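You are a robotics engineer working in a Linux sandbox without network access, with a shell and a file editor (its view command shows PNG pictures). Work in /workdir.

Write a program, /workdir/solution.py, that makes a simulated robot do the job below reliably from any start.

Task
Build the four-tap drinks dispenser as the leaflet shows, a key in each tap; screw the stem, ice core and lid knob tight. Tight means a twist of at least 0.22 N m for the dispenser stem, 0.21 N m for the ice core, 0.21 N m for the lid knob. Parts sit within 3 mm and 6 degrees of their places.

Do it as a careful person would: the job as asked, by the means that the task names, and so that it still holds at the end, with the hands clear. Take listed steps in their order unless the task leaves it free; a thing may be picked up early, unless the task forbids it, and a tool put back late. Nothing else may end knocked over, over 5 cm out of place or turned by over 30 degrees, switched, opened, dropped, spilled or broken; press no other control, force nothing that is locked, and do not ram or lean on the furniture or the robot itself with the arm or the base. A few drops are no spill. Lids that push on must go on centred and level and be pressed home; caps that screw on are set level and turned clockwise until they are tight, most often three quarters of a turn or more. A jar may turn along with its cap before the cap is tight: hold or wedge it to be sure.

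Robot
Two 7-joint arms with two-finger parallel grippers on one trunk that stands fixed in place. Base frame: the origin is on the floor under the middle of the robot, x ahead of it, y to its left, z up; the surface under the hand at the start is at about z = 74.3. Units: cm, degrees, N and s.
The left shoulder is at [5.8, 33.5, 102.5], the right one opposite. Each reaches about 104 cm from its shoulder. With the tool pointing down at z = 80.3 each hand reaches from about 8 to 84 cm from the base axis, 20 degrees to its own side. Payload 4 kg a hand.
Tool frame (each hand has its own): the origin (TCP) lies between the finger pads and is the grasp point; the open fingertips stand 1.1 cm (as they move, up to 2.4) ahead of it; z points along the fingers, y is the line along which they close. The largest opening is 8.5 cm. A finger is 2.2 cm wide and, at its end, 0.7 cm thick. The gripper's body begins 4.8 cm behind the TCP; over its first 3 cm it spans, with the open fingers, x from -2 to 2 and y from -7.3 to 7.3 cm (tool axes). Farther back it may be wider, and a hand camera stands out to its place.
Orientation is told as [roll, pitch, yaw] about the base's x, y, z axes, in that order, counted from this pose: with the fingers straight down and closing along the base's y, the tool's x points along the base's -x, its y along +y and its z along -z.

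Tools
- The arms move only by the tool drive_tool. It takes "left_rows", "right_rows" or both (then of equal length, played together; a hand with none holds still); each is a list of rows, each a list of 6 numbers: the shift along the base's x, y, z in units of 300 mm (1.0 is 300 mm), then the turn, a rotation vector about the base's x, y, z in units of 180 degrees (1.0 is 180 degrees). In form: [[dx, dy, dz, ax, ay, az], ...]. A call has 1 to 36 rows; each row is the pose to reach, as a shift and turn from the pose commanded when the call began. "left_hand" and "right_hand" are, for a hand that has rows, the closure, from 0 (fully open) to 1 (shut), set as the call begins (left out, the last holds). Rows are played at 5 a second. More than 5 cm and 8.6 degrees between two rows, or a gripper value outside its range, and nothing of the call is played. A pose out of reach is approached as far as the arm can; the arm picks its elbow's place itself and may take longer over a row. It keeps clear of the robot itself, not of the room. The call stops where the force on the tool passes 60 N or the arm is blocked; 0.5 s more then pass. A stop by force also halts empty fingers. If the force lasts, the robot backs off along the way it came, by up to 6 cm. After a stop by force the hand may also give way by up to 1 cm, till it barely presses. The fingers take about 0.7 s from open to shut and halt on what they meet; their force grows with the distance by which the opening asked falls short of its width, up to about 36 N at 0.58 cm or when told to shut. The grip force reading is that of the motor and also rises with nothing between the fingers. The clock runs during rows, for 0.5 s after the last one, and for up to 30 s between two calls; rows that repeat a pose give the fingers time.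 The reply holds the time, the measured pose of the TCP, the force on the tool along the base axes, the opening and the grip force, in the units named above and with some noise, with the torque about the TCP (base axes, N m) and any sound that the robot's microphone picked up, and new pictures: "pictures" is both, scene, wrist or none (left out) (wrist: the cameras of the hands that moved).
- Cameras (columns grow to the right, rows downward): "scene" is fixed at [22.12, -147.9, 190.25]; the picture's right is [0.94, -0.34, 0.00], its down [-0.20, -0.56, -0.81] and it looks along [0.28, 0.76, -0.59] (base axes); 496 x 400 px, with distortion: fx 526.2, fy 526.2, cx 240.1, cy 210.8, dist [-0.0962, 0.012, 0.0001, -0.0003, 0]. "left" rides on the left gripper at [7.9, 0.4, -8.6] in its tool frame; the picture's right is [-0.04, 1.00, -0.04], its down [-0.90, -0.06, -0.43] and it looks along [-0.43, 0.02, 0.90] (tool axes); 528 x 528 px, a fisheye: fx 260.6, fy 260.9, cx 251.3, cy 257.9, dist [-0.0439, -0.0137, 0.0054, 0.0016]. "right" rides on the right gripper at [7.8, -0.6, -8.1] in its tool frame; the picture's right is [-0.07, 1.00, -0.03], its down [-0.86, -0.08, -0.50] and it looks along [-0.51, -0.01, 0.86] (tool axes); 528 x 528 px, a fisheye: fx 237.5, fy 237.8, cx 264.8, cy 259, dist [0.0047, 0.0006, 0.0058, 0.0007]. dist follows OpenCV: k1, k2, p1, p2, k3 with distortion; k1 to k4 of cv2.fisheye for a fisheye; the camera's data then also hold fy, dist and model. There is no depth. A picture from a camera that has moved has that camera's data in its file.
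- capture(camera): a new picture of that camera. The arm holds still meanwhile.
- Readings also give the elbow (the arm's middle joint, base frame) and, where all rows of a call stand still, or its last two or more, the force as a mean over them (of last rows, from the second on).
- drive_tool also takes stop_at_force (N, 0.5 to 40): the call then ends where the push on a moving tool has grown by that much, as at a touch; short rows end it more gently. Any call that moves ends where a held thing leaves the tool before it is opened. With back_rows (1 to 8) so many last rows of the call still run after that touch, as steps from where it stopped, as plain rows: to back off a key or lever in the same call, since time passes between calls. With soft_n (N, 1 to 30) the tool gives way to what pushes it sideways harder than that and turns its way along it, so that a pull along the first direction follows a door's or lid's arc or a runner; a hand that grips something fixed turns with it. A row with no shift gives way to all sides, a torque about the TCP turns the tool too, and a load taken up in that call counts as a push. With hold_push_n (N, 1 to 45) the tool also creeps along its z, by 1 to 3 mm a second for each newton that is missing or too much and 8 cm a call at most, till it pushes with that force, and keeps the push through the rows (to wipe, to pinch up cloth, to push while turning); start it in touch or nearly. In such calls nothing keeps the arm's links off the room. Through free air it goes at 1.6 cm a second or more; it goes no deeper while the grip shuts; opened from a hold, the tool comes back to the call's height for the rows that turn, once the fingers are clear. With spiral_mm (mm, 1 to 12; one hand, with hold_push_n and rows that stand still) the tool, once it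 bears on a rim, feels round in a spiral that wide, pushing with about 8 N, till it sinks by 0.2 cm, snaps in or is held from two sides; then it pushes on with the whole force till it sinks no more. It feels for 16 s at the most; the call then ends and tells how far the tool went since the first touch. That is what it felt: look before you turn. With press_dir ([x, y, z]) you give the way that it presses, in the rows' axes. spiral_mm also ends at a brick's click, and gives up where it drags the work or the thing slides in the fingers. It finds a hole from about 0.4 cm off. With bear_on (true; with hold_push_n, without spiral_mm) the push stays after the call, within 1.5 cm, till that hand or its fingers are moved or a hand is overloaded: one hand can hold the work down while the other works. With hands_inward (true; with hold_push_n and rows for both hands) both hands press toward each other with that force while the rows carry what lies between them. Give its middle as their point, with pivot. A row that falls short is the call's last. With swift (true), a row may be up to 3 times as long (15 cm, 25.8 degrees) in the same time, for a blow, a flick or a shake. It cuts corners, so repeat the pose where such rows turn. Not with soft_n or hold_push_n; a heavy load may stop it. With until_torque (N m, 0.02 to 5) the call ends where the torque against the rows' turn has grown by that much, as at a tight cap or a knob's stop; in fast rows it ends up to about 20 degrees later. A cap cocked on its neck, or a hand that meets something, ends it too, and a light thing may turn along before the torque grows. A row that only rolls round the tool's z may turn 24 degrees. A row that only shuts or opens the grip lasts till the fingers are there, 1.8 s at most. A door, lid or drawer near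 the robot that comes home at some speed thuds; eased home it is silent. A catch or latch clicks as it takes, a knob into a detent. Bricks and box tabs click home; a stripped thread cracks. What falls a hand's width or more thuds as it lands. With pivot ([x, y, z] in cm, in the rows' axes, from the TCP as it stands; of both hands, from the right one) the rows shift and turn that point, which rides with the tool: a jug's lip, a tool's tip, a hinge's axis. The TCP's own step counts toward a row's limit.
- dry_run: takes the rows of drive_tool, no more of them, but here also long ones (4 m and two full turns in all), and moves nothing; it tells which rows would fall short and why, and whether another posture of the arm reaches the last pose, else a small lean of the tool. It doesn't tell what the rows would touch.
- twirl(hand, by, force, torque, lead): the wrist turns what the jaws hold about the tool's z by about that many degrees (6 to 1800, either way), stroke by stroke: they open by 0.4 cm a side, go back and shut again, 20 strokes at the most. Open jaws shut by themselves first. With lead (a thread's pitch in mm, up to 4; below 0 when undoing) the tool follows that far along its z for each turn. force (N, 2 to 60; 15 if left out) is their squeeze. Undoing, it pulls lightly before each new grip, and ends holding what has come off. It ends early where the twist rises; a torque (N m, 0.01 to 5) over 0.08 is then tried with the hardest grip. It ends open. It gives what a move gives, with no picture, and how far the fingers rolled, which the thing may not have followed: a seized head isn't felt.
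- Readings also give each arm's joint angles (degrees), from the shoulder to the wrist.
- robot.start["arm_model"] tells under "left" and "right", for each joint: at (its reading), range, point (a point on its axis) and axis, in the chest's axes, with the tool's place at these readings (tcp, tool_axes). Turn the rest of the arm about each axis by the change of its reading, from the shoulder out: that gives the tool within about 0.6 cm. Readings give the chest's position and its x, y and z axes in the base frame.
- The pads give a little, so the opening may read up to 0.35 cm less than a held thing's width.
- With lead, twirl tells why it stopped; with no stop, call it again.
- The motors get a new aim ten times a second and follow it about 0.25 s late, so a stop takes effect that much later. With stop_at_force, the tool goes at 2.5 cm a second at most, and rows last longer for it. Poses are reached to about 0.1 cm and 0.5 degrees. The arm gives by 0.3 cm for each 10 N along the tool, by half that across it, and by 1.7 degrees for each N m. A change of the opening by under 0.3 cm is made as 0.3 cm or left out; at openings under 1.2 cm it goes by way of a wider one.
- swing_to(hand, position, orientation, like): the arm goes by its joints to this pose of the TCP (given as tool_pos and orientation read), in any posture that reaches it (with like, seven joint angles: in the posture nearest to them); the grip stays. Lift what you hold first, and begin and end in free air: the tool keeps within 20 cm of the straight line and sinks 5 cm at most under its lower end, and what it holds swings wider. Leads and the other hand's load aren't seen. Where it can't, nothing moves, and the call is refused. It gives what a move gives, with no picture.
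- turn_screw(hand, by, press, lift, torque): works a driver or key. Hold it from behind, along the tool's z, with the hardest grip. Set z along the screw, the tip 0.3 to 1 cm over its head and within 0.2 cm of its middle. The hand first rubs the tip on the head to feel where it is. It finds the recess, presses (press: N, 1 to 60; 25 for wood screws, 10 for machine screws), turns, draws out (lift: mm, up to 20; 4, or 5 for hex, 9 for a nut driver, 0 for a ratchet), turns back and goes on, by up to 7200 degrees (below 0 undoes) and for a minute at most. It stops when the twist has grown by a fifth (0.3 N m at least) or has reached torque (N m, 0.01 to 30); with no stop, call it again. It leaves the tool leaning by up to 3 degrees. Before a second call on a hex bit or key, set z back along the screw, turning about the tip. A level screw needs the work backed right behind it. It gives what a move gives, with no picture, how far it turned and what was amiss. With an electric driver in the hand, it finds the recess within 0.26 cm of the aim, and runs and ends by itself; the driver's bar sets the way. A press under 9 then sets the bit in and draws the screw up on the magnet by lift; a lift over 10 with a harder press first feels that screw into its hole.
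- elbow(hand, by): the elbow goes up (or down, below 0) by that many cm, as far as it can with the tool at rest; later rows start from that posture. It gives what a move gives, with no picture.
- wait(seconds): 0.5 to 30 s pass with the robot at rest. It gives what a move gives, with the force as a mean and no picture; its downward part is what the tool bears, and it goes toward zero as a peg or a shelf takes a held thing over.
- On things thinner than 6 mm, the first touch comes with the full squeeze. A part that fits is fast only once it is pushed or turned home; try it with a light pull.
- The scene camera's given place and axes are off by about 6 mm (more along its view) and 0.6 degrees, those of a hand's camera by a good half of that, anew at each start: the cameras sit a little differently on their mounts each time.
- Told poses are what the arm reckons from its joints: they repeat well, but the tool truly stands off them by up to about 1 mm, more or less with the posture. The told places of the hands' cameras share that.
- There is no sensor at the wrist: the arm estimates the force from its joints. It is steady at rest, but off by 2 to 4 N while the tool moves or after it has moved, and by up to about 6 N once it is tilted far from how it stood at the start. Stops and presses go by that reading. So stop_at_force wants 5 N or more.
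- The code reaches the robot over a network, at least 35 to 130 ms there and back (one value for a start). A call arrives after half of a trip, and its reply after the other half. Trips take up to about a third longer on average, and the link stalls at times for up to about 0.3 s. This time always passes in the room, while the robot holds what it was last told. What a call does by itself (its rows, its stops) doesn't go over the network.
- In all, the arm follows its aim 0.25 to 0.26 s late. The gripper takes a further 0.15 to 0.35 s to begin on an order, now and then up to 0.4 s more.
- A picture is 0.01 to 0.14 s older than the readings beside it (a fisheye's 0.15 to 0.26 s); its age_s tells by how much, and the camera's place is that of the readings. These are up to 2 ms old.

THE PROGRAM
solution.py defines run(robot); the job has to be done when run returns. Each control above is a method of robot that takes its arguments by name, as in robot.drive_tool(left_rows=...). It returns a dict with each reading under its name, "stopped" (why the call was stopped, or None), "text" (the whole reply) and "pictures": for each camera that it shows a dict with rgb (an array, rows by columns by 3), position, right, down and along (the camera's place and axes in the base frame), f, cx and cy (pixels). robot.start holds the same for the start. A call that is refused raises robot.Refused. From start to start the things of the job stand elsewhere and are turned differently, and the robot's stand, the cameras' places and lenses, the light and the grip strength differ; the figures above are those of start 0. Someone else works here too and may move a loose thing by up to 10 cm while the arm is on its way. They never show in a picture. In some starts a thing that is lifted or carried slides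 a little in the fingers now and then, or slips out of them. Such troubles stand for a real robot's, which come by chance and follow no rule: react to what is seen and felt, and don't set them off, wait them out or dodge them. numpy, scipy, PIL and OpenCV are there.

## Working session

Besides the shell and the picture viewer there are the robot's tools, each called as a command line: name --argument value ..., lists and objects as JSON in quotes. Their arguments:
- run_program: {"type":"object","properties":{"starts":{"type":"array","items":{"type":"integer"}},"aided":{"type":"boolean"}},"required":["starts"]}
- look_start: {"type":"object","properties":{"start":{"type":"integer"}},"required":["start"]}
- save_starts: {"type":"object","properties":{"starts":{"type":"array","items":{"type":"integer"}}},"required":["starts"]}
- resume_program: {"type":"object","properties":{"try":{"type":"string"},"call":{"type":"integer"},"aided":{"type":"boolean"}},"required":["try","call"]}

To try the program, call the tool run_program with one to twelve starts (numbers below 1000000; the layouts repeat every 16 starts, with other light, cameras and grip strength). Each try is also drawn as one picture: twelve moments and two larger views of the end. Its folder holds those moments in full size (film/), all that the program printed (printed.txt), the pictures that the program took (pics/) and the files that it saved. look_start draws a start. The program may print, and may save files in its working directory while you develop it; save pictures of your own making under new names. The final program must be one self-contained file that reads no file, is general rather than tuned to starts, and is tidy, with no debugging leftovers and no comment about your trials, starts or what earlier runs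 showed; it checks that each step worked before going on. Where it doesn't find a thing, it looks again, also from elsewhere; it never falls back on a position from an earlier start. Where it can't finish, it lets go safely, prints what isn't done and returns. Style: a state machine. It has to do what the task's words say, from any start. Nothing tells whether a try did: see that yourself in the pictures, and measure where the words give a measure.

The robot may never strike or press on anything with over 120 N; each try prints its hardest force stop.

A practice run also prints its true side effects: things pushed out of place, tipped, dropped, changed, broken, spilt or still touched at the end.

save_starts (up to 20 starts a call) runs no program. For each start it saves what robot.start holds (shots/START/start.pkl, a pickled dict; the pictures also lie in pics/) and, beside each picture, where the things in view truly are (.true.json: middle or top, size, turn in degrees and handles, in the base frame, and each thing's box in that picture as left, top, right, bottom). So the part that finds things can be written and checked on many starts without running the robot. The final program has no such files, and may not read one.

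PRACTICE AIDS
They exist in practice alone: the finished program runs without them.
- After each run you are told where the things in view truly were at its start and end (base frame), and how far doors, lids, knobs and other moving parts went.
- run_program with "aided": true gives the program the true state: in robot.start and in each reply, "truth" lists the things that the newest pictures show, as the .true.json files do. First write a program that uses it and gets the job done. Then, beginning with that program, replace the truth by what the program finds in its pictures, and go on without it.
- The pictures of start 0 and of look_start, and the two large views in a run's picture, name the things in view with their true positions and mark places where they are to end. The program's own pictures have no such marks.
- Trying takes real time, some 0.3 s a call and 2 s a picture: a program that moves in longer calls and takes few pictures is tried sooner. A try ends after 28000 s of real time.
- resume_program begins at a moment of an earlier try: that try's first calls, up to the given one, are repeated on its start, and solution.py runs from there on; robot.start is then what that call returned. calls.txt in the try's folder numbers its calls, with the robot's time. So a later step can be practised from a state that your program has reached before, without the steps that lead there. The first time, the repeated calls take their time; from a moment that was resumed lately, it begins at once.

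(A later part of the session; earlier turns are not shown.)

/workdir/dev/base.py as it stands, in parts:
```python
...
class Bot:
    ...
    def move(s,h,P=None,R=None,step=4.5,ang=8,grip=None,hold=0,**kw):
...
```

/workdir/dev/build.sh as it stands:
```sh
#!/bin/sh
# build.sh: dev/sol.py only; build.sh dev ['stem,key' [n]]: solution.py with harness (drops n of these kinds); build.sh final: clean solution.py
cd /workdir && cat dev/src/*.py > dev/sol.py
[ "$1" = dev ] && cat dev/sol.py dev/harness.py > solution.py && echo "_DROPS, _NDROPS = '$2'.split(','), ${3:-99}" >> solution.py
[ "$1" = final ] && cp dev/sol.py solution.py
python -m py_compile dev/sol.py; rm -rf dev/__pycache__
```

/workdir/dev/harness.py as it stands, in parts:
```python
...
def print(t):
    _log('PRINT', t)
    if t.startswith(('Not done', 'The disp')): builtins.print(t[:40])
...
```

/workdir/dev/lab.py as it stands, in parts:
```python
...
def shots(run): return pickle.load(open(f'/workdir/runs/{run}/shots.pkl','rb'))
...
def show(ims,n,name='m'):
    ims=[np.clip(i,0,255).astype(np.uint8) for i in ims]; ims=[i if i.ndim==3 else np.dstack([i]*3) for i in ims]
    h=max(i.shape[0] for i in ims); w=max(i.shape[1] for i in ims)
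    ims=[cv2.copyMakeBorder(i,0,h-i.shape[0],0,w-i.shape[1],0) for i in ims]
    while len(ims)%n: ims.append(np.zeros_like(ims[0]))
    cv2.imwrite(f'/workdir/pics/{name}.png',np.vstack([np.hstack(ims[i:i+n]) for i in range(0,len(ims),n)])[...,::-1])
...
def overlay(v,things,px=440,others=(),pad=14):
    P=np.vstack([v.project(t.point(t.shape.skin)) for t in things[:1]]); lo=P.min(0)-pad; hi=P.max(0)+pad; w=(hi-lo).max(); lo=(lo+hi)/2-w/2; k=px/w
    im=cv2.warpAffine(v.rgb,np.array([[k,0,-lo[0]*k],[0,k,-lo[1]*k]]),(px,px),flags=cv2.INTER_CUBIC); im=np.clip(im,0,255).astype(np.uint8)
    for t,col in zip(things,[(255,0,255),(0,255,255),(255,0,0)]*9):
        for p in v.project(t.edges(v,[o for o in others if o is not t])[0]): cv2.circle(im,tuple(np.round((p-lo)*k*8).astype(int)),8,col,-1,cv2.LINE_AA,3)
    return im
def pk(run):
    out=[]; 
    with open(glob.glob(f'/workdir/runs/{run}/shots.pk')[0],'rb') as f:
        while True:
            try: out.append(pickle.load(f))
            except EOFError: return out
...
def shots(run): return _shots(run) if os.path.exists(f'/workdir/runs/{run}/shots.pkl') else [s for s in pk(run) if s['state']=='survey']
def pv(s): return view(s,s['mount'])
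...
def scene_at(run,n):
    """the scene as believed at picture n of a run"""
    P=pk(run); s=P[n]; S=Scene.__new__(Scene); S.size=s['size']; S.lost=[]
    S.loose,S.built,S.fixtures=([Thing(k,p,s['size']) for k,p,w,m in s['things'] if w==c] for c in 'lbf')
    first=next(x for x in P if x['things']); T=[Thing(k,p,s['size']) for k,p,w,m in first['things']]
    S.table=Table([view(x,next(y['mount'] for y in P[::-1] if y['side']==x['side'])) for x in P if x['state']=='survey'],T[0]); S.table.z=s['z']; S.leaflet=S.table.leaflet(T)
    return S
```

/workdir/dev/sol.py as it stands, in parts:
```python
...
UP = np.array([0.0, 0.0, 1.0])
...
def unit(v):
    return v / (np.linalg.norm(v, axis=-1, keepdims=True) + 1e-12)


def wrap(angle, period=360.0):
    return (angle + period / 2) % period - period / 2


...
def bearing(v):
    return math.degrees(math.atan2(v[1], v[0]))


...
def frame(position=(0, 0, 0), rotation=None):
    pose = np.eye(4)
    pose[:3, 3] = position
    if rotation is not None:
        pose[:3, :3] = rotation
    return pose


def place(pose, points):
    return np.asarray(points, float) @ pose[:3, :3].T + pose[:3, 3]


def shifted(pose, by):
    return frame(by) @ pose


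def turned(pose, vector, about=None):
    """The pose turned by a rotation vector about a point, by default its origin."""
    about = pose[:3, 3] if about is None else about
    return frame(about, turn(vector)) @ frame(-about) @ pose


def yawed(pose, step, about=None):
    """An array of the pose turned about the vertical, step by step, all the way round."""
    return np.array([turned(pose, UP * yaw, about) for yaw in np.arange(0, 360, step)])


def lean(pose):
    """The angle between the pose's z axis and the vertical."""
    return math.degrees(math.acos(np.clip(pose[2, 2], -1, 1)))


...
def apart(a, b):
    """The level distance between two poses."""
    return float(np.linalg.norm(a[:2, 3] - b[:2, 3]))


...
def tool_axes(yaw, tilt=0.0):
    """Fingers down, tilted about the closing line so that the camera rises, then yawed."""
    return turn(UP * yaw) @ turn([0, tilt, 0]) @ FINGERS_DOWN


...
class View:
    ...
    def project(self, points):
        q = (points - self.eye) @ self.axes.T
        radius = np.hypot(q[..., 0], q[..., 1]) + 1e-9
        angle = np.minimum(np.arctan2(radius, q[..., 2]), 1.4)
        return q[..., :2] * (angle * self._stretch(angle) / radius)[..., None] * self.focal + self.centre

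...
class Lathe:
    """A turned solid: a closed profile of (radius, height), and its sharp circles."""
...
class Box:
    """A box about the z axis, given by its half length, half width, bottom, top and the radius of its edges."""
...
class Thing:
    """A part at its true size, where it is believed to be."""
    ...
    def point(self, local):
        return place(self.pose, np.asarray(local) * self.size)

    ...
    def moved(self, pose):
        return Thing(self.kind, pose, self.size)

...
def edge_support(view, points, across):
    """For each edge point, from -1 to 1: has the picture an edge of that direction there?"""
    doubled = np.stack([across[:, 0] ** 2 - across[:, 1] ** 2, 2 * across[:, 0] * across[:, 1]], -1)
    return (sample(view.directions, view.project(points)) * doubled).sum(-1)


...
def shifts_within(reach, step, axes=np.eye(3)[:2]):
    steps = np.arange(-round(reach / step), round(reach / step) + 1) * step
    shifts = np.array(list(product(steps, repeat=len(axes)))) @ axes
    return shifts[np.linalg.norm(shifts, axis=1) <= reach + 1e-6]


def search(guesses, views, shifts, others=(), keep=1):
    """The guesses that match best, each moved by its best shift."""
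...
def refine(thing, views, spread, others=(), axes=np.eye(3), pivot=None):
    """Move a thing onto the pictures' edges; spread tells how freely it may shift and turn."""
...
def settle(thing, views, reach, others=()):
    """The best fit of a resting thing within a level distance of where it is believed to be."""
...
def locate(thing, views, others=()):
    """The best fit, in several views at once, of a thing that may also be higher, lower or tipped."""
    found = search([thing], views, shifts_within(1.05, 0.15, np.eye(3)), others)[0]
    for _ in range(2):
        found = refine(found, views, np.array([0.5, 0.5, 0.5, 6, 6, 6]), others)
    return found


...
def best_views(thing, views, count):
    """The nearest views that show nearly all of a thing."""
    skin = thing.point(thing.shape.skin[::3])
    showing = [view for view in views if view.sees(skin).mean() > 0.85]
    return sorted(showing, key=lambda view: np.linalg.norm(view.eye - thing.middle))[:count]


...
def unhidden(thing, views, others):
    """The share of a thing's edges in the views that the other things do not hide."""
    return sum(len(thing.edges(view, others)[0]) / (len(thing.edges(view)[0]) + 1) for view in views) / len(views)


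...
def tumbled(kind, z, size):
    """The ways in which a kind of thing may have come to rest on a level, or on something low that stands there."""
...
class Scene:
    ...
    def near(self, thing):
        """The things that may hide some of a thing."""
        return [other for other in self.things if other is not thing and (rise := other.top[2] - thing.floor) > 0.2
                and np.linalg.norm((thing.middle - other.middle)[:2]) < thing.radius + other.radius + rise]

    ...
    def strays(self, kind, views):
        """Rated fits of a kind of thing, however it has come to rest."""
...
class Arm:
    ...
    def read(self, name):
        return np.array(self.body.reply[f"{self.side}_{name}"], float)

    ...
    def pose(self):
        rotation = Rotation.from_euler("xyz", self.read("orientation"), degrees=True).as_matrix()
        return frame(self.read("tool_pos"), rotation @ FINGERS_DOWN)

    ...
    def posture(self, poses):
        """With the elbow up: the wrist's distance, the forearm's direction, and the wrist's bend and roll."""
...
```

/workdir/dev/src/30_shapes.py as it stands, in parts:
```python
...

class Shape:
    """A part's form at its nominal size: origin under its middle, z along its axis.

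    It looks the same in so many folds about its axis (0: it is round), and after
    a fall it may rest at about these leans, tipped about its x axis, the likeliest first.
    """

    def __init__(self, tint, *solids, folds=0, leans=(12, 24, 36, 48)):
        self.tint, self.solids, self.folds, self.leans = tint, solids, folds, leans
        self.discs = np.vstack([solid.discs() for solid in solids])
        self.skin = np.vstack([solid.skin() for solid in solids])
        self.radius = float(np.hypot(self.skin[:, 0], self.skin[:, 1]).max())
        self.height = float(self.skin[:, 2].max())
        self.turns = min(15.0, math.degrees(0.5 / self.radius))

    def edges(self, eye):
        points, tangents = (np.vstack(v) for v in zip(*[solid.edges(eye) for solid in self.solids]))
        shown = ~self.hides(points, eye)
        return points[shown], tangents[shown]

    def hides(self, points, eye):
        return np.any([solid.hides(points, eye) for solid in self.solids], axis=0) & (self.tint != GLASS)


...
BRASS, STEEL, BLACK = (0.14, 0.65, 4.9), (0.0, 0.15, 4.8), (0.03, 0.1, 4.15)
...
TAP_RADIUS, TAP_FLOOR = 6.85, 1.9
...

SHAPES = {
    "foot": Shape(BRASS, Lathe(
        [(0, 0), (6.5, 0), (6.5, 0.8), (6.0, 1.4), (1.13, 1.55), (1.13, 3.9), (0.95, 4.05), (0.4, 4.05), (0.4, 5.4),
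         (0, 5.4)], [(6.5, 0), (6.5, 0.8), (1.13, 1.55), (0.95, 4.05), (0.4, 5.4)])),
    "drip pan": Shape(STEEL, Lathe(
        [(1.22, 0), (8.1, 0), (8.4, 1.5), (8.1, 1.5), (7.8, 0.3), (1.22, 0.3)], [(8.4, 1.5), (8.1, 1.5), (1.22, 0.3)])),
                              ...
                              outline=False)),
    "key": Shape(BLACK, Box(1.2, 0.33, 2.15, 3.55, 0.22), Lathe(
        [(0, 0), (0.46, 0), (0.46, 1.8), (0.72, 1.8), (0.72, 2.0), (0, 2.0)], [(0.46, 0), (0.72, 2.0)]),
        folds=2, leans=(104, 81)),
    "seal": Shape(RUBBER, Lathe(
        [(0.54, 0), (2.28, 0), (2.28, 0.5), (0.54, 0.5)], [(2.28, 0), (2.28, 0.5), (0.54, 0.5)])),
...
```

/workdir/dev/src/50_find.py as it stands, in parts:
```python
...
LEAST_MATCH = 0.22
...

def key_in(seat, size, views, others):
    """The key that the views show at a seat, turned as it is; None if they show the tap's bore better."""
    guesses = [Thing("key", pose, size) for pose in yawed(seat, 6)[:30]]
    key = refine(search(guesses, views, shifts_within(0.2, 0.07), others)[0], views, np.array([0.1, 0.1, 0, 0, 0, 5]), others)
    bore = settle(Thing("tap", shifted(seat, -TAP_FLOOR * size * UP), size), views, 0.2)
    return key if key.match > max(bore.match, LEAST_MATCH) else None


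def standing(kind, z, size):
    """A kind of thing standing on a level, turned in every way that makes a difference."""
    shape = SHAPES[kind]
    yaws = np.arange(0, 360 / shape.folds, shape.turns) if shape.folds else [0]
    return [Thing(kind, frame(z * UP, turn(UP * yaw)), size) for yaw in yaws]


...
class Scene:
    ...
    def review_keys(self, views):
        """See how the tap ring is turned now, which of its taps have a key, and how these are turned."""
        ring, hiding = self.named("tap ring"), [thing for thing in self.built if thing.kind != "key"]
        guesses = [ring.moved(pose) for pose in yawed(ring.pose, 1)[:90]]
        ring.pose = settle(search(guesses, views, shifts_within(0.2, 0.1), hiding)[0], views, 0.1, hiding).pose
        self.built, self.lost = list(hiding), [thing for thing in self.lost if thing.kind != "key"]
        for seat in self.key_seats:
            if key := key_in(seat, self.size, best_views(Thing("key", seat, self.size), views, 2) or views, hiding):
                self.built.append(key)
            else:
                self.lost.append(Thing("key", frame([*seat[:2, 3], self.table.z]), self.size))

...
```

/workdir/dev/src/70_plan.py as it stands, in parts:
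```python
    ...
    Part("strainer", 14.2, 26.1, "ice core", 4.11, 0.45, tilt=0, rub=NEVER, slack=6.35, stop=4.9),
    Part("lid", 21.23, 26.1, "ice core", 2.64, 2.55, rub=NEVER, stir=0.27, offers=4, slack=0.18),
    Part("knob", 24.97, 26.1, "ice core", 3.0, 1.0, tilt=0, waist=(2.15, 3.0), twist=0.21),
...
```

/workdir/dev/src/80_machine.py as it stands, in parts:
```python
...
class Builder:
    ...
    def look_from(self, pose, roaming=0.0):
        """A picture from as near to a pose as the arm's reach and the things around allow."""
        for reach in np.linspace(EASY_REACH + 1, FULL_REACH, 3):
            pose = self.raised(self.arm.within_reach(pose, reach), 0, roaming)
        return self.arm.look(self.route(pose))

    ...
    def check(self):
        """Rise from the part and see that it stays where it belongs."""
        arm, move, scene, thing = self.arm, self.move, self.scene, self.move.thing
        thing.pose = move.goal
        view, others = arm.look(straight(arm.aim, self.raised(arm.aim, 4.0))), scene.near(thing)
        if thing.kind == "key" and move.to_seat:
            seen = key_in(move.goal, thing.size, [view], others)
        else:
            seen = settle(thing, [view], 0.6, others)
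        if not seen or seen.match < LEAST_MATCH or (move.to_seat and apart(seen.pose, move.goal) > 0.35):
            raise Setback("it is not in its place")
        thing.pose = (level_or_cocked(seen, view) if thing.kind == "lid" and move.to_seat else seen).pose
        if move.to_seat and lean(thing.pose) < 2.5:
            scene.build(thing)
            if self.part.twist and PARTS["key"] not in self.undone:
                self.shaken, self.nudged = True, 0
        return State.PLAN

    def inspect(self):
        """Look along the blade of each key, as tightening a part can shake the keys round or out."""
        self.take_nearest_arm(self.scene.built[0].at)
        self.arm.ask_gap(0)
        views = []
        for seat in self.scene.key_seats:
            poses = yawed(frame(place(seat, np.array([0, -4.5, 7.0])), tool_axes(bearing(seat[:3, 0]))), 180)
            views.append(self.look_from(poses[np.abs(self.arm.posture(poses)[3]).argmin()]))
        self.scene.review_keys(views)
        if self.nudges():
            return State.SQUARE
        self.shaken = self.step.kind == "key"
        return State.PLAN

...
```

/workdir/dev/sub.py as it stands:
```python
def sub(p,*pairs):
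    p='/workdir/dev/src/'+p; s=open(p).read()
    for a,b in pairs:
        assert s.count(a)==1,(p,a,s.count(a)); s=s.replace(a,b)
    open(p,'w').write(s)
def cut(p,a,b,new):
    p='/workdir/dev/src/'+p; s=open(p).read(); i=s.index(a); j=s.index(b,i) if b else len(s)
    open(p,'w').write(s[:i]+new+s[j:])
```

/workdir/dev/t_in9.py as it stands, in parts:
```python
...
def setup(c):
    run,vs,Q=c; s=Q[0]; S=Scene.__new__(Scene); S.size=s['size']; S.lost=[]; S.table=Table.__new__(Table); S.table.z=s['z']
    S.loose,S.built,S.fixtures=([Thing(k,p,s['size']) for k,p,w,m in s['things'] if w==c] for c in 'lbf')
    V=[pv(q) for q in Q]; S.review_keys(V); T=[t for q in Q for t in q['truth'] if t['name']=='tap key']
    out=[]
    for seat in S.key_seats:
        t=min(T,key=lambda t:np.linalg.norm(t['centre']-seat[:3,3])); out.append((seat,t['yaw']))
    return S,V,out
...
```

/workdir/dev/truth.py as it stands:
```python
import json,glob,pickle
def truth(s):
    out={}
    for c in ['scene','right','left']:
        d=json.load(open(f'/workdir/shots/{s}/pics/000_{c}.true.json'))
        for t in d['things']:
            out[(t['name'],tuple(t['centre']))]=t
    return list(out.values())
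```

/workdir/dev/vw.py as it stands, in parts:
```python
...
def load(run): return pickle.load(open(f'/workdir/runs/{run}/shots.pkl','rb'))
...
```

View /workdir/pics/m.png

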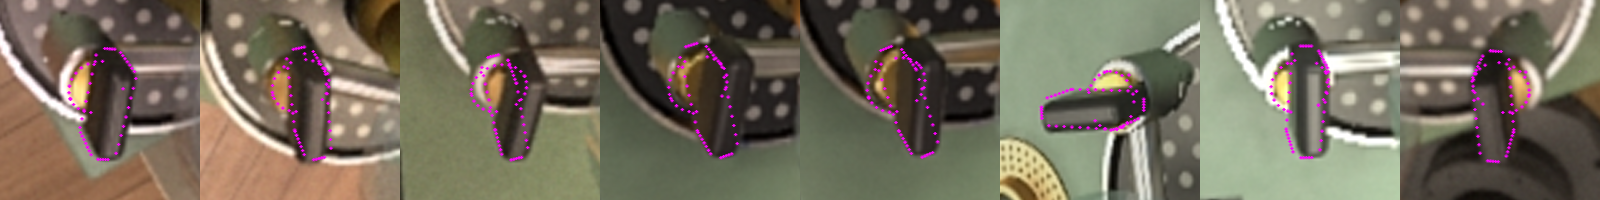

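```bash
cd /workdir/dev; sed -n '/^class Box/,/def discs/p' src/30_shapes.py; cat > t_in11.py <<'E'
from t_in9 import *
C=pickle.load(open('ins.pkl','rb')); Z=[]
for c in C:
    S,V,K=setup(c); hid=[t for t in S.built if t.kind!='key']
    for seat,yaw in K: Z.append((c[0][4:]+f':{c[1][0]}',seat,yaw,S.size,hid,c[2][V.index(best_views(Thing('key',seat,S.size),V,1)[0])]))
for d in sorted(glob.glob('/workdir/runs/047_*')):
    for n,s in enumerate(pk(os.path.basename(d))):
        if s['kind']=='key' and s['state']=='check' and s['goal'][2,3]>s['z']+5:
            t=min([t for t in s['truth'] if t['name']=='tap key'],key=lambda t:np.linalg.norm(t['centre']-s['goal'][:3,3]))
            Z.append((d[-7:]+f':c{n}',s['goal'],t['yaw'],s['size'],[Thing(k,p,s['size']) for k,p,w,m in s['things'] if w=='b' and k!='key'],s))
pickle.dump(Z,open('ins2.pkl','wb'))
E
python t_in11.py; cat > t_in12.py <<'E'
from lab import *
Z=pickle.load(open('ins2.pkl','rb')); E=[]
def ridge(key,v,W):
    pts=np.array([(x,y,3.5-abs(y)*.6) for x in np.linspace(-.9,.9,10) for y in np.linspace(-W,W,5)]); sc=[]; Y=yawed(key.pose,1.5)[:120]
    for p in Y:
        q=key.moved(p).point(pts); al=unit(v.project(q+.01*p[:3,0])-v.project(q)); sc.append(edge_support(v,q,al[:,::-1]*[1,-1]).mean())
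    k=key.moved(Y[np.argmax(sc)]); k.match=max(sc); return k
box=SHAPES['key'].solids[0]; _e=type(box).edges
class B2(type(box)):
    def edges(s,eye):
        p,t=_e(s,eye); q=np.array([(x,y,3.58) for x in np.linspace(-1,1,12) for y in s.ys]); return np.vstack([p,q]),np.vstack([t,np.tile([1.,0,0],(len(q),1))])
import copy as cp
for nm,ys in (('k1',[0]),('k2',[-.12,.12]),('k3',[-.18,0,.18])):
    b=cp.copy(box); b.__class__=B2; b.ys=ys; SHAPES[nm]=Shape(BLACK,b,SHAPES['key'].solids[1],folds=2)
M=[]
for nm,seat,yaw,size,hid,s in Z:
    B=[pv(s)]; ks=[]
    for kind in ('key','k1','k2','k3'):
        G=[Thing(kind,pose,size) for pose in yawed(seat, 6)[:30]]
        ks.append(refine(search(G,B,shifts_within(.35,.07),hid)[0],B,np.array([0.1, 0.1, 0, 0, 0, 5]),hid))
    ks+=[ridge(ks[0],B[0],.3),ridge(ks[2],B[0],.3)]
    e=[wrap(bearing(k.pose[:3,0])-yaw,180) for k in ks]; E.append(e); M.append([k.match for k in ks])
    if abs(e[2])>3.5 or abs(e[4])>3.5: print(nm,np.round(e))
E=np.abs(E); print(len(E),(E>2).sum(0),(E>3).sum(0),(E>6).sum(0)); print(np.percentile(M,[0,50],axis=0))
E
python t_in12.py
```

```text
class Box:
    """A box about the z axis, given by its half length, half width, bottom, top and the radius of its edges."""

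    def __init__(self, x, y, bottom, top, rounding=0.0):
        self.middle = UP * (bottom + top) / 2
        self.half, self.rounding = np.array([x, y, (top - bottom) / 2]), rounding

    def edges(self, eye):
        points, tangents = [np.zeros((0, 3))], [np.zeros((0, 3))]
        eye, core, axes = eye - self.middle, self.half - self.rounding, np.eye(3)
        for i, sj, sk in product(range(3), (-1, 1), (-1, 1)):
            j, k = (i + 1) % 3, (i + 2) % 3
            if (sj * eye[j] > self.half[j]) != (sk * eye[k] > self.half[k]):
                along = np.linspace(0.2 - self.half[i], self.half[i] - 0.2, int(9 * math.sqrt(self.half[i])))
                outward = sj * axes[j] + sk * axes[k]
                normal = unit(np.cross(axes[i], eye - outward * core))
                middle = self.middle + outward * core + self.rounding * normal * np.sign(normal @ outward)
                points.append(middle + np.outer(along, axes[i]))
                tangents.append(np.tile(axes[i], (len(along), 1)))
        return np.vstack(points), np.vstack(tangents)

    def hides(self, points, eye):
        d = unit(eye - points) + 1e-9
        ends = np.stack([(self.middle + s * (self.half - self.rounding - 0.02) - points) / d for s in (-1, 1)])
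        return ends.max(0).min(1) > np.maximum(ends.min(0).max(1), 0)

    def skin(self):
        return self.middle + np.array(list(product(*[np.linspace(-h, h, 2 + int(h)) for h in self.half])))

    def discs(self):
start64:88 [-3. -2. -3. -0.  8.  8.]
start64:88 [ 1.  2.  1.  2. -5. -5.]
start64:117 [2. 2. 2. 2. 5. 6.]
start64:117 [-3. -2. -2. -1.  5.  4.]
start66:87 [19. 19. 19. -0.  6.  6.]
start66:87 [-3. -2. -2. -1. -6.  6.]
start66:87 [-2. -3. -2. -2. -6. -6.]
start66:91 [-1. -0. -1. -0. 10. 10.]
start66:110 [-1. -1. -1. -2.  8.  6.]
start66:110 [-0.  1.  0.  0. -8. -9.]
start66:114 [-1. -1. -1. -2.  8.  8.]
start66:114 [ 0.  0. -1. -0. -4. -7.]
start68:91 [-2. -2. -2. -1.  9.  9.]
start68:91 [-2. -1. -2. -2. -6. -4.]
start68:95 [-1. -2. -2. -1.  6.  6.]
start68:115 [ 2.  1.  1.  0. -4. -8.]
start68:115 [-2.  1. -1. -0.  6.  7.]
start70:82 [-4. -4.  1. -4. -4. -5.]
start70:86 [-1.  2. -1.  1.  4.  8.]
start70:86 [3. 3. 2. 0. 6. 5.]
start70:105 [2. 2. 2. 1. 6. 7.]
start71:119 [-2. -2. -2. -2. -5. -7.]
start74:89 [-1. -0. -1.  0. -4. -4.]
start74:89 [-1.  1. -1.  0. -7. -7.]
start74:89 [ 2.  2.  1. -0. -6. -2.]
start74:89 [ 0. -1. -0. -1. -4. -5.]
start74:109 [-3.  0. -2.  0.  6.  7.]
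start74:109 [-2. -2. -2. -2. -6.  4.]
start76:91 [-1. -1. -0. -1. -4. -0.]
start76:91 [-0.  0. -0. -0.  6.  6.]
start76:95 [-1.  1. -6.  0.  5.  4.]
start76:95 [-4.  2. -4.  2.  2.  2.]
start76:95 [ 0.  0. -0. -1.  6.  6.]
start76:114 [0. 0. 0. 0. 5. 5.]
start76:114 [-0. -0. -1. -0.  7.  2.]
start76:114 [-1. -5. -1.  1. -6. -5.]
start76:114 [ 0.  2.  1. -1. -9.  1.]
start76:118 [-2. -1. -4. -1.  4. -2.]
start76:118 [-1. -1.  0. -0.  6. 11.]
start76:118 [-7. -7. -7. -8. -5. -4.]
start76:118 [ 1.  0.  1.  1. -8. -6.]
start76:122 [-1. -1. -5. -1. 12. 12.]
start76:122 [-3. -0. -5. -0.  3.  5.]
start76:122 [ 1.  0.  1.  1. -6. -5.]
start76:126 [ 0. -6.  0. -0.  6.  9.]
start76:126 [ 1. -6. -1. -1. -8. -7.]
start76:126 [ 2.  1.  1.  1. -7. -8.]
start76:130 [0. 0. 1. 0. 9. 1.]
start76:130 [ 2.  0.  1. -0. -7. -8.]
start78:85 [ 3.  2. -1.  2.  9.  7.]
start78:89 [-1.  0. -1.  0.  8.  6.]
start78:89 [ 3.  3.  2.  2. -6. -7.]
start78:108 [  3.   3.   2.   2. -12. -10.]
start64:c53 [2. 2. 2. 2. 4. 2.]
start68:c48 [ 1.  1. -1.  1.  6. -4.]
start68:c65 [-19. -19.  -0.   1.  -4.   1.]
start70:c60 [-0. -1. -0.  6.  6.  6.]
start74:c60 [-0. -5. -0.  0.  4.  4.]
start74:c72 [-0. 13. -1. -1.  6.  5.]
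start76:c68 [20. 19. -1. -1. -9. -1.]
start78:c54 [-2. -2. -2. -1. -4. -5.]
start78:c61 [4. 5. 5. 4. 4. 5.]
136 [26 33 24 12 81 99] [13 26 11  6 67 82] [ 6 11  3  1 30 41]
[[0.33 0.3  0.37 0.34 0.3  0.29]
 [0.49 0.46 0.48 0.48 0.55 0.54]]
```

```bash
cd /workdir/dev; cat > t_in12.py <<'E'
from lab import *
Z=[z[:5]+([pv(z[5])],) for z in pickle.load(open('ins2.pkl','rb'))]
class B2(Box):
    def edges(s,eye):
        p,t=Box.edges(s,eye); q=np.array([(x,y,s.z) for x in np.linspace(-1,1,12) for y in s.ys]); return np.vstack([p,q]),np.vstack([t,np.tile([1.,0,0],(len(q),1))])
def test(ys=(-.18,0,.18),z=3.58,box=(1.2,.33,2.15,3.55,.22),r=.35,tap=0,step=6):
    b=B2(*box); b.ys=ys; b.z=z; ex=[Lathe([(0.57, 0), (0.92, 0), (0.92, 1.7), (0.57, 1.7)], [(0.92, 1.7)], outline=False)]*tap
    SHAPES['k']=Shape(BLACK,b,SHAPES['key'].solids[1],*ex,folds=2); E=[];M=[]
    for nm,seat,yaw,size,hid,B in Z:
        k=refine(search([Thing('k',pose,size) for pose in yawed(seat, step)[:180//step]],B,shifts_within(r,.07),hid)[0],B,np.array([0.1, 0.1, 0, 0, 0, 5]),hid)
        E.append(abs(wrap(bearing(k.pose[:3,0])-yaw,180))); M.append(k.match)
    E=np.array(E); print(ys,z,box,r,tap,step,'|',(E>2).sum(),(E>3).sum(),(E>6).sum(),E.max().round(),np.percentile(M,[0,50]),flush=True)
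for a in eval(sys.argv[1]): test(**a)
E
python t_in12.py "[dict(tap=1),dict(z=3.65),dict(ys=(-.24,-.08,.08,.24)),dict(z=3.66,box=(1.25,.33,2.15,3.65,.3))]" & python t_in12.py "[dict(r=.42,tap=1),dict(step=4),dict(ys=(-.24,-.08,.08,.24),tap=1),dict(box=(1.25,.36,2.1,3.55,.22))]"; wait
```

```text
(-0.18, 0, 0.18) 3.58 (1.2, 0.33, 2.15, 3.55, 0.22) 0.35 1 6 | 22 11 3 9.0 [0.35 0.46]
(-0.18, 0, 0.18) 3.58 (1.2, 0.33, 2.15, 3.55, 0.22) 0.42 1 6 | 22 11 3 9.0 [0.35 0.46]
(-0.18, 0, 0.18) 3.65 (1.2, 0.33, 2.15, 3.55, 0.22) 0.35 0 6 | 20 13 4 12.0 [0.34 0.47]
(-0.18, 0, 0.18) 3.58 (1.2, 0.33, 2.15, 3.55, 0.22) 0.35 0 4 | 24 14 4 15.0 [0.35 0.48]
(-0.24, -0.08, 0.08, 0.24) 3.58 (1.2, 0.33, 2.15, 3.55, 0.22) 0.35 0 6 | 22 11 0 5.0 [0.35 0.49]
(-0.24, -0.08, 0.08, 0.24) 3.58 (1.2, 0.33, 2.15, 3.55, 0.22) 0.35 1 6 | 23 11 2 13.0 [0.33 0.47]
(-0.18, 0, 0.18) 3.66 (1.25, 0.33, 2.15, 3.65, 0.3) 0.35 0 6 | 13 6 2 7.0 [0.32 0.47]
(-0.18, 0, 0.18) 3.58 (1.25, 0.36, 2.1, 3.55, 0.22) 0.35 0 6 | 43 15 3 7.0 [0.33 0.48]
```

```bash
cd /workdir/dev; python - <<'E'
from sub import *
sub('30_shapes.py',
('''class Shape:''','''class Blade(Box):
    """A box with a rounded top along which the light lies in streaks."""

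    def edges(self, eye):
        points, tangents = super().edges(eye)
        streaks = self.middle + self.half * list(product(np.linspace(-0.8, 0.8, 12), np.linspace(-0.7, 0.7, 4), [1]))
        return np.vstack([points, streaks]), np.vstack([tangents, np.tile([1, 0, 0], (len(streaks), 1))])


class Shape:'''),
('''    "key": Shape(BLACK, Box(1.2, 0.33, 2.15, 3.55, 0.22), Lathe(
        [(0, 0), (0.46, 0), (0.46, 1.8), (0.72, 1.8), (0.72, 2.0), (0, 2.0)], [(0.46, 0), (0.72, 2.0)]),
        folds=2, leans=(104, 81)),
''','''    "key": Shape(BLACK, Box(1.2, 0.33, 2.15, 3.55, 0.22), KEY_SHANK, folds=2, leans=(104, 81)),
    "key from above": Shape(BLACK, Blade(1.2, 0.33, 2.15, 3.58, 0.24), KEY_SHANK, folds=2),
'''),
('''
SHAPES = {''','''KEY_SHANK = Lathe([(0, 0), (0.46, 0), (0.46, 1.8), (0.72, 1.8), (0.72, 2.0), (0, 2.0)], [(0.46, 0), (0.72, 2.0)])

SHAPES = {'''))
cut('50_find.py','def key_in(','def standing(','''def key_in(seat, size, view, others):
    """The key that the view shows at a seat, turned as it is; None if it shows the tap's bore better."""
    guesses = [Thing("key from above", pose, size) for pose in yawed(seat, 6)[:30]]
    key = search(guesses, [view], shifts_within(0.35, 0.07), others)[0]
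    key = refine(key, [view], np.array([0.1, 0.1, 0, 0, 0, 5]), others)
    bore = settle(Thing("tap", shifted(seat, -TAP_FLOOR * size * UP), size), [view], 0.35)
    return replace(key, kind="key") if key.match > max(bore.match, LEAST_MATCH) else None


''')
sub('50_find.py',('''        """See how the tap ring is turned now, which of its taps have a key, and how these are turned."""''','''        """From a view of each tap: how the ring is turned now, which taps have a key, and how these are turned."""'''),
("guesses = [ring.moved(pose) for pose in yawed(ring.pose, 1)[:90]]","guesses = [ring.moved(turned(ring.pose, UP * angle)) for angle in range(-45, 45)]"),
('''        for seat in self.key_seats:
            if key := key_in(seat, self.size, best_views(Thing("key", seat, self.size), views, 2) or views, hiding):
                self.built.append(key)''','''        for seat, view in zip(self.key_seats, views):
            if key := key_in(seat, self.size, view, hiding):
                self.built.append(key.moved(frame(seat[:3, 3], key.pose[:3, :3])))'''))
sub('80_machine.py',("key_in(move.goal, thing.size, [view], others)","key_in(move.goal, thing.size, view, others)"),
('''            poses = yawed(frame(place(seat, np.array([0, -4.5, 7.0])), tool_axes(bearing(seat[:3, 0]))), 180)
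            views.append(self.look_from(poses[np.abs(self.arm.posture(poses)[3]).argmin()]))
''','''            poses = [seat @ frame([3.2 * end, -4.5, 6.5], tool_axes(270 - 60 * end)) for end in (1, -1)]
            views.append(self.look_from(min(poses, key=lambda pose: abs(self.arm.posture(pose)[3]))))
'''))
E
./build.sh; cat > t_in13.py <<'E'
from lab import *
# presence test: key_in on full taps (inspection, check) and on empty taps (aim pictures)
Z=pickle.load(open('ins2.pkl','rb')); import sol
def both(seat,size,v,hid):
    G=[Thing("key from above", pose, size) for pose in yawed(seat, 6)[:30]]
    k=refine(search(G,[v],shifts_within(.35,.07),hid)[0],[v],np.array([0.1, 0.1, 0, 0, 0, 5]),hid)
    return k.match,settle(Thing("tap", shifted(seat, -TAP_FLOOR * size * UP), size), [v], 0.35).match,apart(k.pose,seat)
A=np.array([both(z[1],z[3],pv(z[5]),z[4]) for z in Z]); print('full',np.percentile(A,[0,5,50,95,100],axis=0).T,np.sort(A[:,0]-A[:,1])[:6], 'check apart',A[-32:,2].max())
B=np.array([both(s['goal'],s['size'],pv(s),[]) for d in sorted(glob.glob('/workdir/runs/047_*')) for s in pk(os.path.basename(d)) if s['kind']=='key' and s['state']=='aim' and s['goal'][2,3]>s['z']+5]); print('empty',np.percentile(B[:,:2],[0,5,50,95,100],axis=0).T,np.sort(B[:,0]-B[:,1])[-6:])
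E
python t_in13.py
```

```text
full [[0.35 0.41 0.5  0.6  0.63]
 [0.01 0.09 0.17 0.26 0.31]
 [0.02 0.04 0.14 0.32 0.37]] [0.09 0.14 0.17 0.17 0.18 0.2 ] check apart 0.24952793638507348
empty [[0.11 0.12 0.18 0.23 0.27]
 [0.53 0.53 0.61 0.76 0.78]] [-0.35 -0.35 -0.35 -0.34 -0.33 -0.33]
```

```bash
cd /workdir/dev; python t_low.py 047 lid | cut -c1-90; python t_low.py 047 seal | cut -c1-70; grep -h 'hold v.* lid' ../runs/047_start64/log.txt | cut -c1-130
```

```text
047 64 [-0.02  0.05  0.93]   | [0.   0.03 0.49]  
047 64 [-0.14  0.03  0.89]   | [-0.11  0.02  0.19]  
047 64 [0.01 0.1  1.01]   | [-0.02  0.08  0.19]  
047 64 [-24.51 -12.23  24.01]  
047 64 [0.   0.02 1.13]   | [-0.01  0.03 -0.01]  
047 66 [ 0.01 -0.04  1.01]   | [-0.01 -0.04  0.05]  
047 68 [-0.03 -0.04  2.69]  
047 68 [-0.01 -0.03  0.95]   | [ 0.03  0.02 -0.01]  
047 70 [0.02 0.02 0.91]   | [0.01 0.01 0.03]  
047 71 [ 0.04 -0.    0.92]   | [0.02 0.01 0.02]  
047 74 [ 0.07 -0.11  2.55]  
047 74 [-0.07 -0.04  1.  ]   | [-0.09  0.01  0.  ]  
047 76 [-0.04 -0.04  1.05]   | [ 0.06 -0.06 -0.07]  
047 78 [-0.    0.01  0.92]   | [-0.01 -0.    0.16]  
047 64 [-0.04  0.03  2.23]  
047 64 [-0.16 -0.    0.29]  
047 66 [-0.02 -0.03  2.34]  
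047 66 [-0.15  0.02  2.16]  
047 66 [-0.15  0.18  2.19]  
047 66 [-0.04 -0.17  2.26]  
047 66 [-0.3  -0.1   2.23]   | [-0.11  0.22 -0.05] F0.0 -0.4 0.9 it sa
047 68 [-0.01 -0.02  0.43]  
047 70 [-0.04 -0.02  2.18]  
047 70 [-0.1   0.03  2.14]  
047 70 [-0.06  0.18  2.2 ]  
047 70 [-0.09 -0.22  2.22]  
047 70 [-0.18  0.06  1.7 ]   | [-0.09  0.12 -0.  ] F-2.1 -0.6 2.2 it s
047 71 [ 0.03 -0.01  0.29]  
047 74 [ 0.07 -0.04  0.44]  
047 76 [-0.02 -0.05  0.83]  
047 76 [-0.11 -0.01  0.28]  
047 78 [0.01 0.08 0.86]  
047 78 [-0.11  0.04  0.3 ]  
   hold v100 lid m0.71 err[-0.08  0.07 -0.04] tilt 0
   hold v101 lid m0.50 err[ 0.07  0.09 -0.06] tilt 0 SLID m0.58 d[ 0.01 -0.   -0.2 ] a[-0.   -1.71 -0.  ] err[0.01 0.1  0.13] tilt
   hold v102 lid m0.54 err[-0.13  0.02  0.19] tilt 3
   hold v103 lid m0.59 err[0.04 0.02 0.15] tilt 1
   hold v104 lid m0.59 err[-0.02  0.1   0.2 ] tilt 0
   hold v105 lid m0.67 err[-0.02  0.03  0.16] tilt 1
   hold v109 lid m0.66 err[-0.06  0.08  0.01] tilt 0
   hold v110 lid m0.62 err[-0.    0.08 -0.  ] tilt 0
```

```bash
cd /workdir/dev; sed -i 's/offers=4, slack=0.18/offers=4, slack=0.22/' src/70_plan.py; ./build.sh; grep -h '^!!.*Slipped' ../runs/0{2,4}*/log.txt | grep -v dropped | sed -E 's/:.*//' | sort | uniq -c | tr -s ' \n' ' '; cat > t_kg.py <<'E'
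from lab import *
for d in sorted(glob.glob('/workdir/runs/0[1-5]*')):
    run=os.path.basename(d)
    if not os.path.exists(d+'/shots.pk') or not os.path.exists(d+'/log.txt') or 'FIND' not in open(d+'/log.txt').read(): continue
    P=pk(run); seen=set()
    for n,s in enumerate(P):
        if s['state']!='find' or not s['truth']: continue
        for t in s['truth']:
            if t['name'] in('tap key','rubber seal') and 2<t['centre'][2]-s['z']<11 and (t['tilt']>20 or t['name']!='tap key') and t['name'] not in seen:
                seen.add(t['name']); f=[p for k,p,w,m in s['things'] if k=='foot'][0]; print(run,n,t['name'],np.array(t['centre'])-f[:3,3],t['tilt'])
E
python t_kg.py
```

```text
 2 !! aim drip pan 3 !! aim foot 5 !! aim lid 3 !! aim seal 5 !! aim strainer 2 !! aim tap ring 1 !! find stem 1 !! grasp lid 1 !! lift drip grid 5 !! lift drip pan 1 !! lift foot 1 !! lift lid 1 !! lift seal 2 !! lift stem 1 !! lift strainer 1 !! lower foot 1 !! lower seal 026_start1 108 rubber seal [-6.27 -1.14  3.32] 3
026_start3 105 rubber seal [-3.1   6.05  3.18] 177
026_start6 90 rubber seal [-5.73 -1.67  3.2 ] 3
026_start8 95 rubber seal [1.56 6.6  3.31] 177
027_start23 113 tap key [-5.41 -3.24  3.96] 67
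037_start23 16 tap key [-5.41 -3.24  3.96] 67
038_start23 16 tap key [-5.31 -3.34  3.96] 67
039_start23 8 tap key [-5.41 -3.34  3.96] 67
040_start23 8 tap key [-5.41 -3.24  3.96] 67
041_start23 8 tap key [-5.41 -3.24  3.96] 67
042_start40 91 tap key [-3.4   5.09  3.87] 103
044_start34 93 tap key [-2.51 -3.72  3.6 ] 103
```

```bash
cd /workdir/dev; cat > t_kg2.py <<'E'
from lab import *
ims=[]
for run,n in (('027_start23',113),('042_start40',91),('044_start34',93)):
    P=pk(run); S=scene_at(run,n); V=[pv(s) for s in P[n:n+3]]
    T=[t for t in P[n]['truth'] if t['name']=='tap key' and 2<t['centre'][2]-S.table.z<6][0]; c=np.array(T['centre'])
    S.built=[t for t in S.built]; F=sorted(S.strays('key',V),key=lambda t:-t.match)[:4]
    print(run,S.built[0].at,[(float(round(t.match,2)),round(lean(t.pose)),(t.middle-c).round(1).tolist()) for t in F])
    G=[g.moved(shifted(g.pose,c-g.middle)) for g in tumbled('key',0,S.size) if g.floor<.1]; near=S.near(G[0])
    B=sorted([locate(g,V,near) for g in search(G,V,shifts_within(.3,.15),near,5)],key=lambda t:-t.match); print(' best',[(float(round(t.match,2)),round(lean(t.pose)),round(unhidden(t,V,near),2)) for t in B[:3]])
    ims+=[overlay(v,B[:1],260,near,pad=25) for v in V]
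show(ims[0::3]+ims[1::3]+ims[2::3],3) if 0 else show(ims,6)
E
python t_kg2.py
```

```text
027_start23 [ 57.81 -60.86  74.74] [(0.17, 2, [-0.6, 0.6, -1.2]), (0.13, 4, [8.4, -3.1, 0.0]), (0.13, 5, [1.1, 8.6, -1.0]), (0.08, 4, [6.0, -0.9, -0.7])]
 best [(0.3, 103, 0.71), (0.29, 105, 0.8), (0.23, 77, 0.87)]
042_start40 [57.    2.11 73.13] [(0.28, 6, [13.1, -18.2, -1.5]), (0.26, 2, [12.1, -18.3, 1.4]), (0.25, 2, [12.1, -18.3, 1.3]), (0.23, 0, [13.8, -17.8, -2.0])]
 best [(0.34, 99, 0.57), (0.3, 105, 0.62), (0.27, 84, 0.53)]
044_start34 [ 66.01 -27.08  74.  ] [(0.56, 104, [11.1, 14.9, -2.8]), (0.56, 104, [11.1, 14.9, -2.8]), (0.47, 103, [11.2, 14.8, -2.9]), (0.37, 78, [11.1, 14.8, -2.8])]
 best [(0.35, 101, 0.86), (0.35, 104, 0.37), (0.31, 74, 0.84)]
```

View /workdir/pics/m.png

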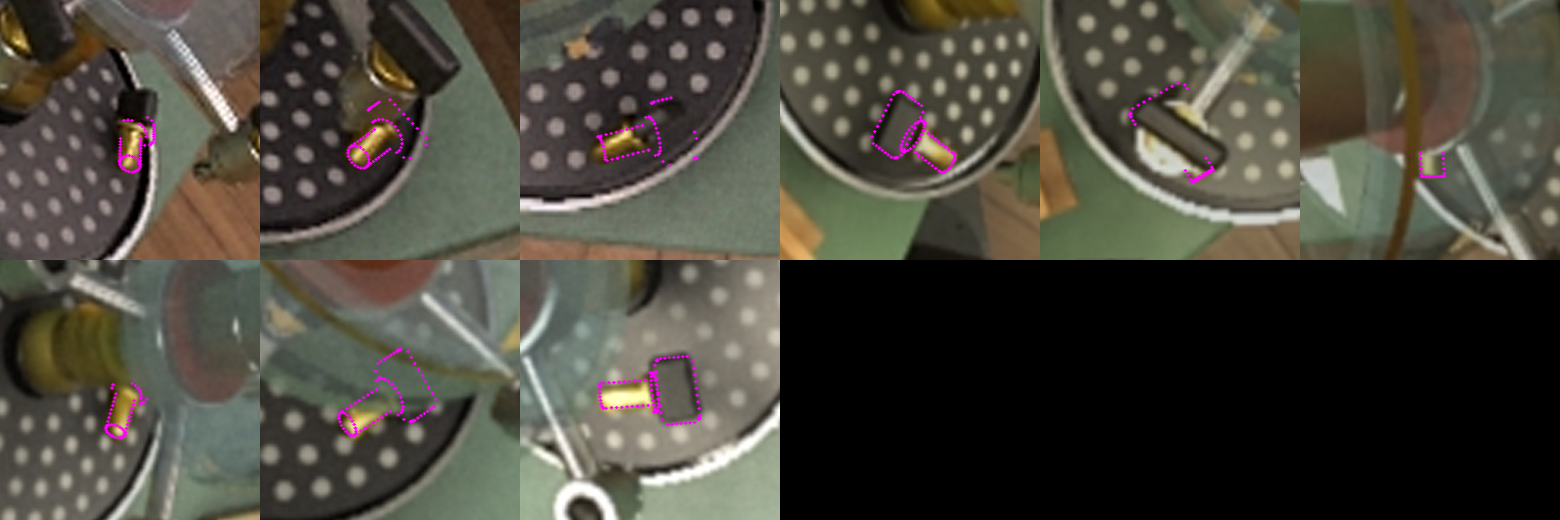

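```bash
cd /workdir && ls && ls dev dev/src && wc -l dev/src/*.py && cat dev/build.sh
```

```text
__pycache__
dev
pics
runs
shots
solution.py
start0
dev:
base.py
build.sh
cal0.py
cal1.py
ev.sh
exp.py
exp1.py
exp2.py
exp3.py
exp4.py
exp5.py
exp6.py
exp7.py
exp8.py
exp9.py
harness.py
ins.pkl
ins2.pkl
lab.py
lg.py
mkx.sh
mount0.pkl
resume.py
sol.py
src
sub.py
t_aim.py
t_ax.py
t_bias.py
t_cal.py
t_col.py
t_core.py
t_end.py
t_find.py
t_gz.py
t_in10.py
t_in11.py
t_in12.py
t_in13.py
t_in9.py
t_ins.py
t_ins2.py
t_ins3.py
t_ins4.py
t_ins5.py
t_ins6.py
t_ins7.py
t_ins8.py
t_j2.py
t_j3.py
t_j4.py
t_jolt.py
t_key.py
t_kg.py
t_kg2.py
t_kn.py
t_ky.py
t_lay.py
t_lid.py
t_lid2.py
t_look.py
t_low.py
t_m.py
t_model.py
t_nud.py
t_off.py
t_ortho.py
t_plan.py
t_row.py
t_sb.py
t_sc.py
t_seal.py
t_slot.py
t_st2.py
t_stray.py
t_syn.py
t_th.py
t_x.py
t_x9.py
t_z.py
tq.py
truth.py
v.py
vw.py
x_lid.py
x_pan.py
x_screw.py
x_seal.py
x_survey.py
xbase.py

dev/src:
10_geometry.py
20_camera.py
30_shapes.py
40_fit.py
45_calibrate.py
50_find.py
60_arms.py
70_plan.py
80_machine.py
   177 dev/src/10_geometry.py
    92 dev/src/20_camera.py
   188 dev/src/30_shapes.py
   212 dev/src/40_fit.py
   106 dev/src/45_calibrate.py
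   357 dev/src/50_find.py
   233 dev/src/60_arms.py
   339 dev/src/70_plan.py
   498 dev/src/80_machine.py
  2202 total
#!/bin/sh
# build.sh: dev/sol.py only; build.sh dev ['stem,key' [n]]: solution.py with harness (drops n of these kinds); build.sh final: clean solution.py
cd /workdir && cat dev/src/*.py > dev/sol.py
[ "$1" = dev ] && cat dev/sol.py dev/harness.py > solution.py && echo "_DROPS, _NDROPS = '$2'.split(','), ${3:-99}" >> solution.py
[ "$1" = final ] && cp dev/sol.py solution.py
python -m py_compile dev/sol.py; rm -rf dev/__pycache__
```

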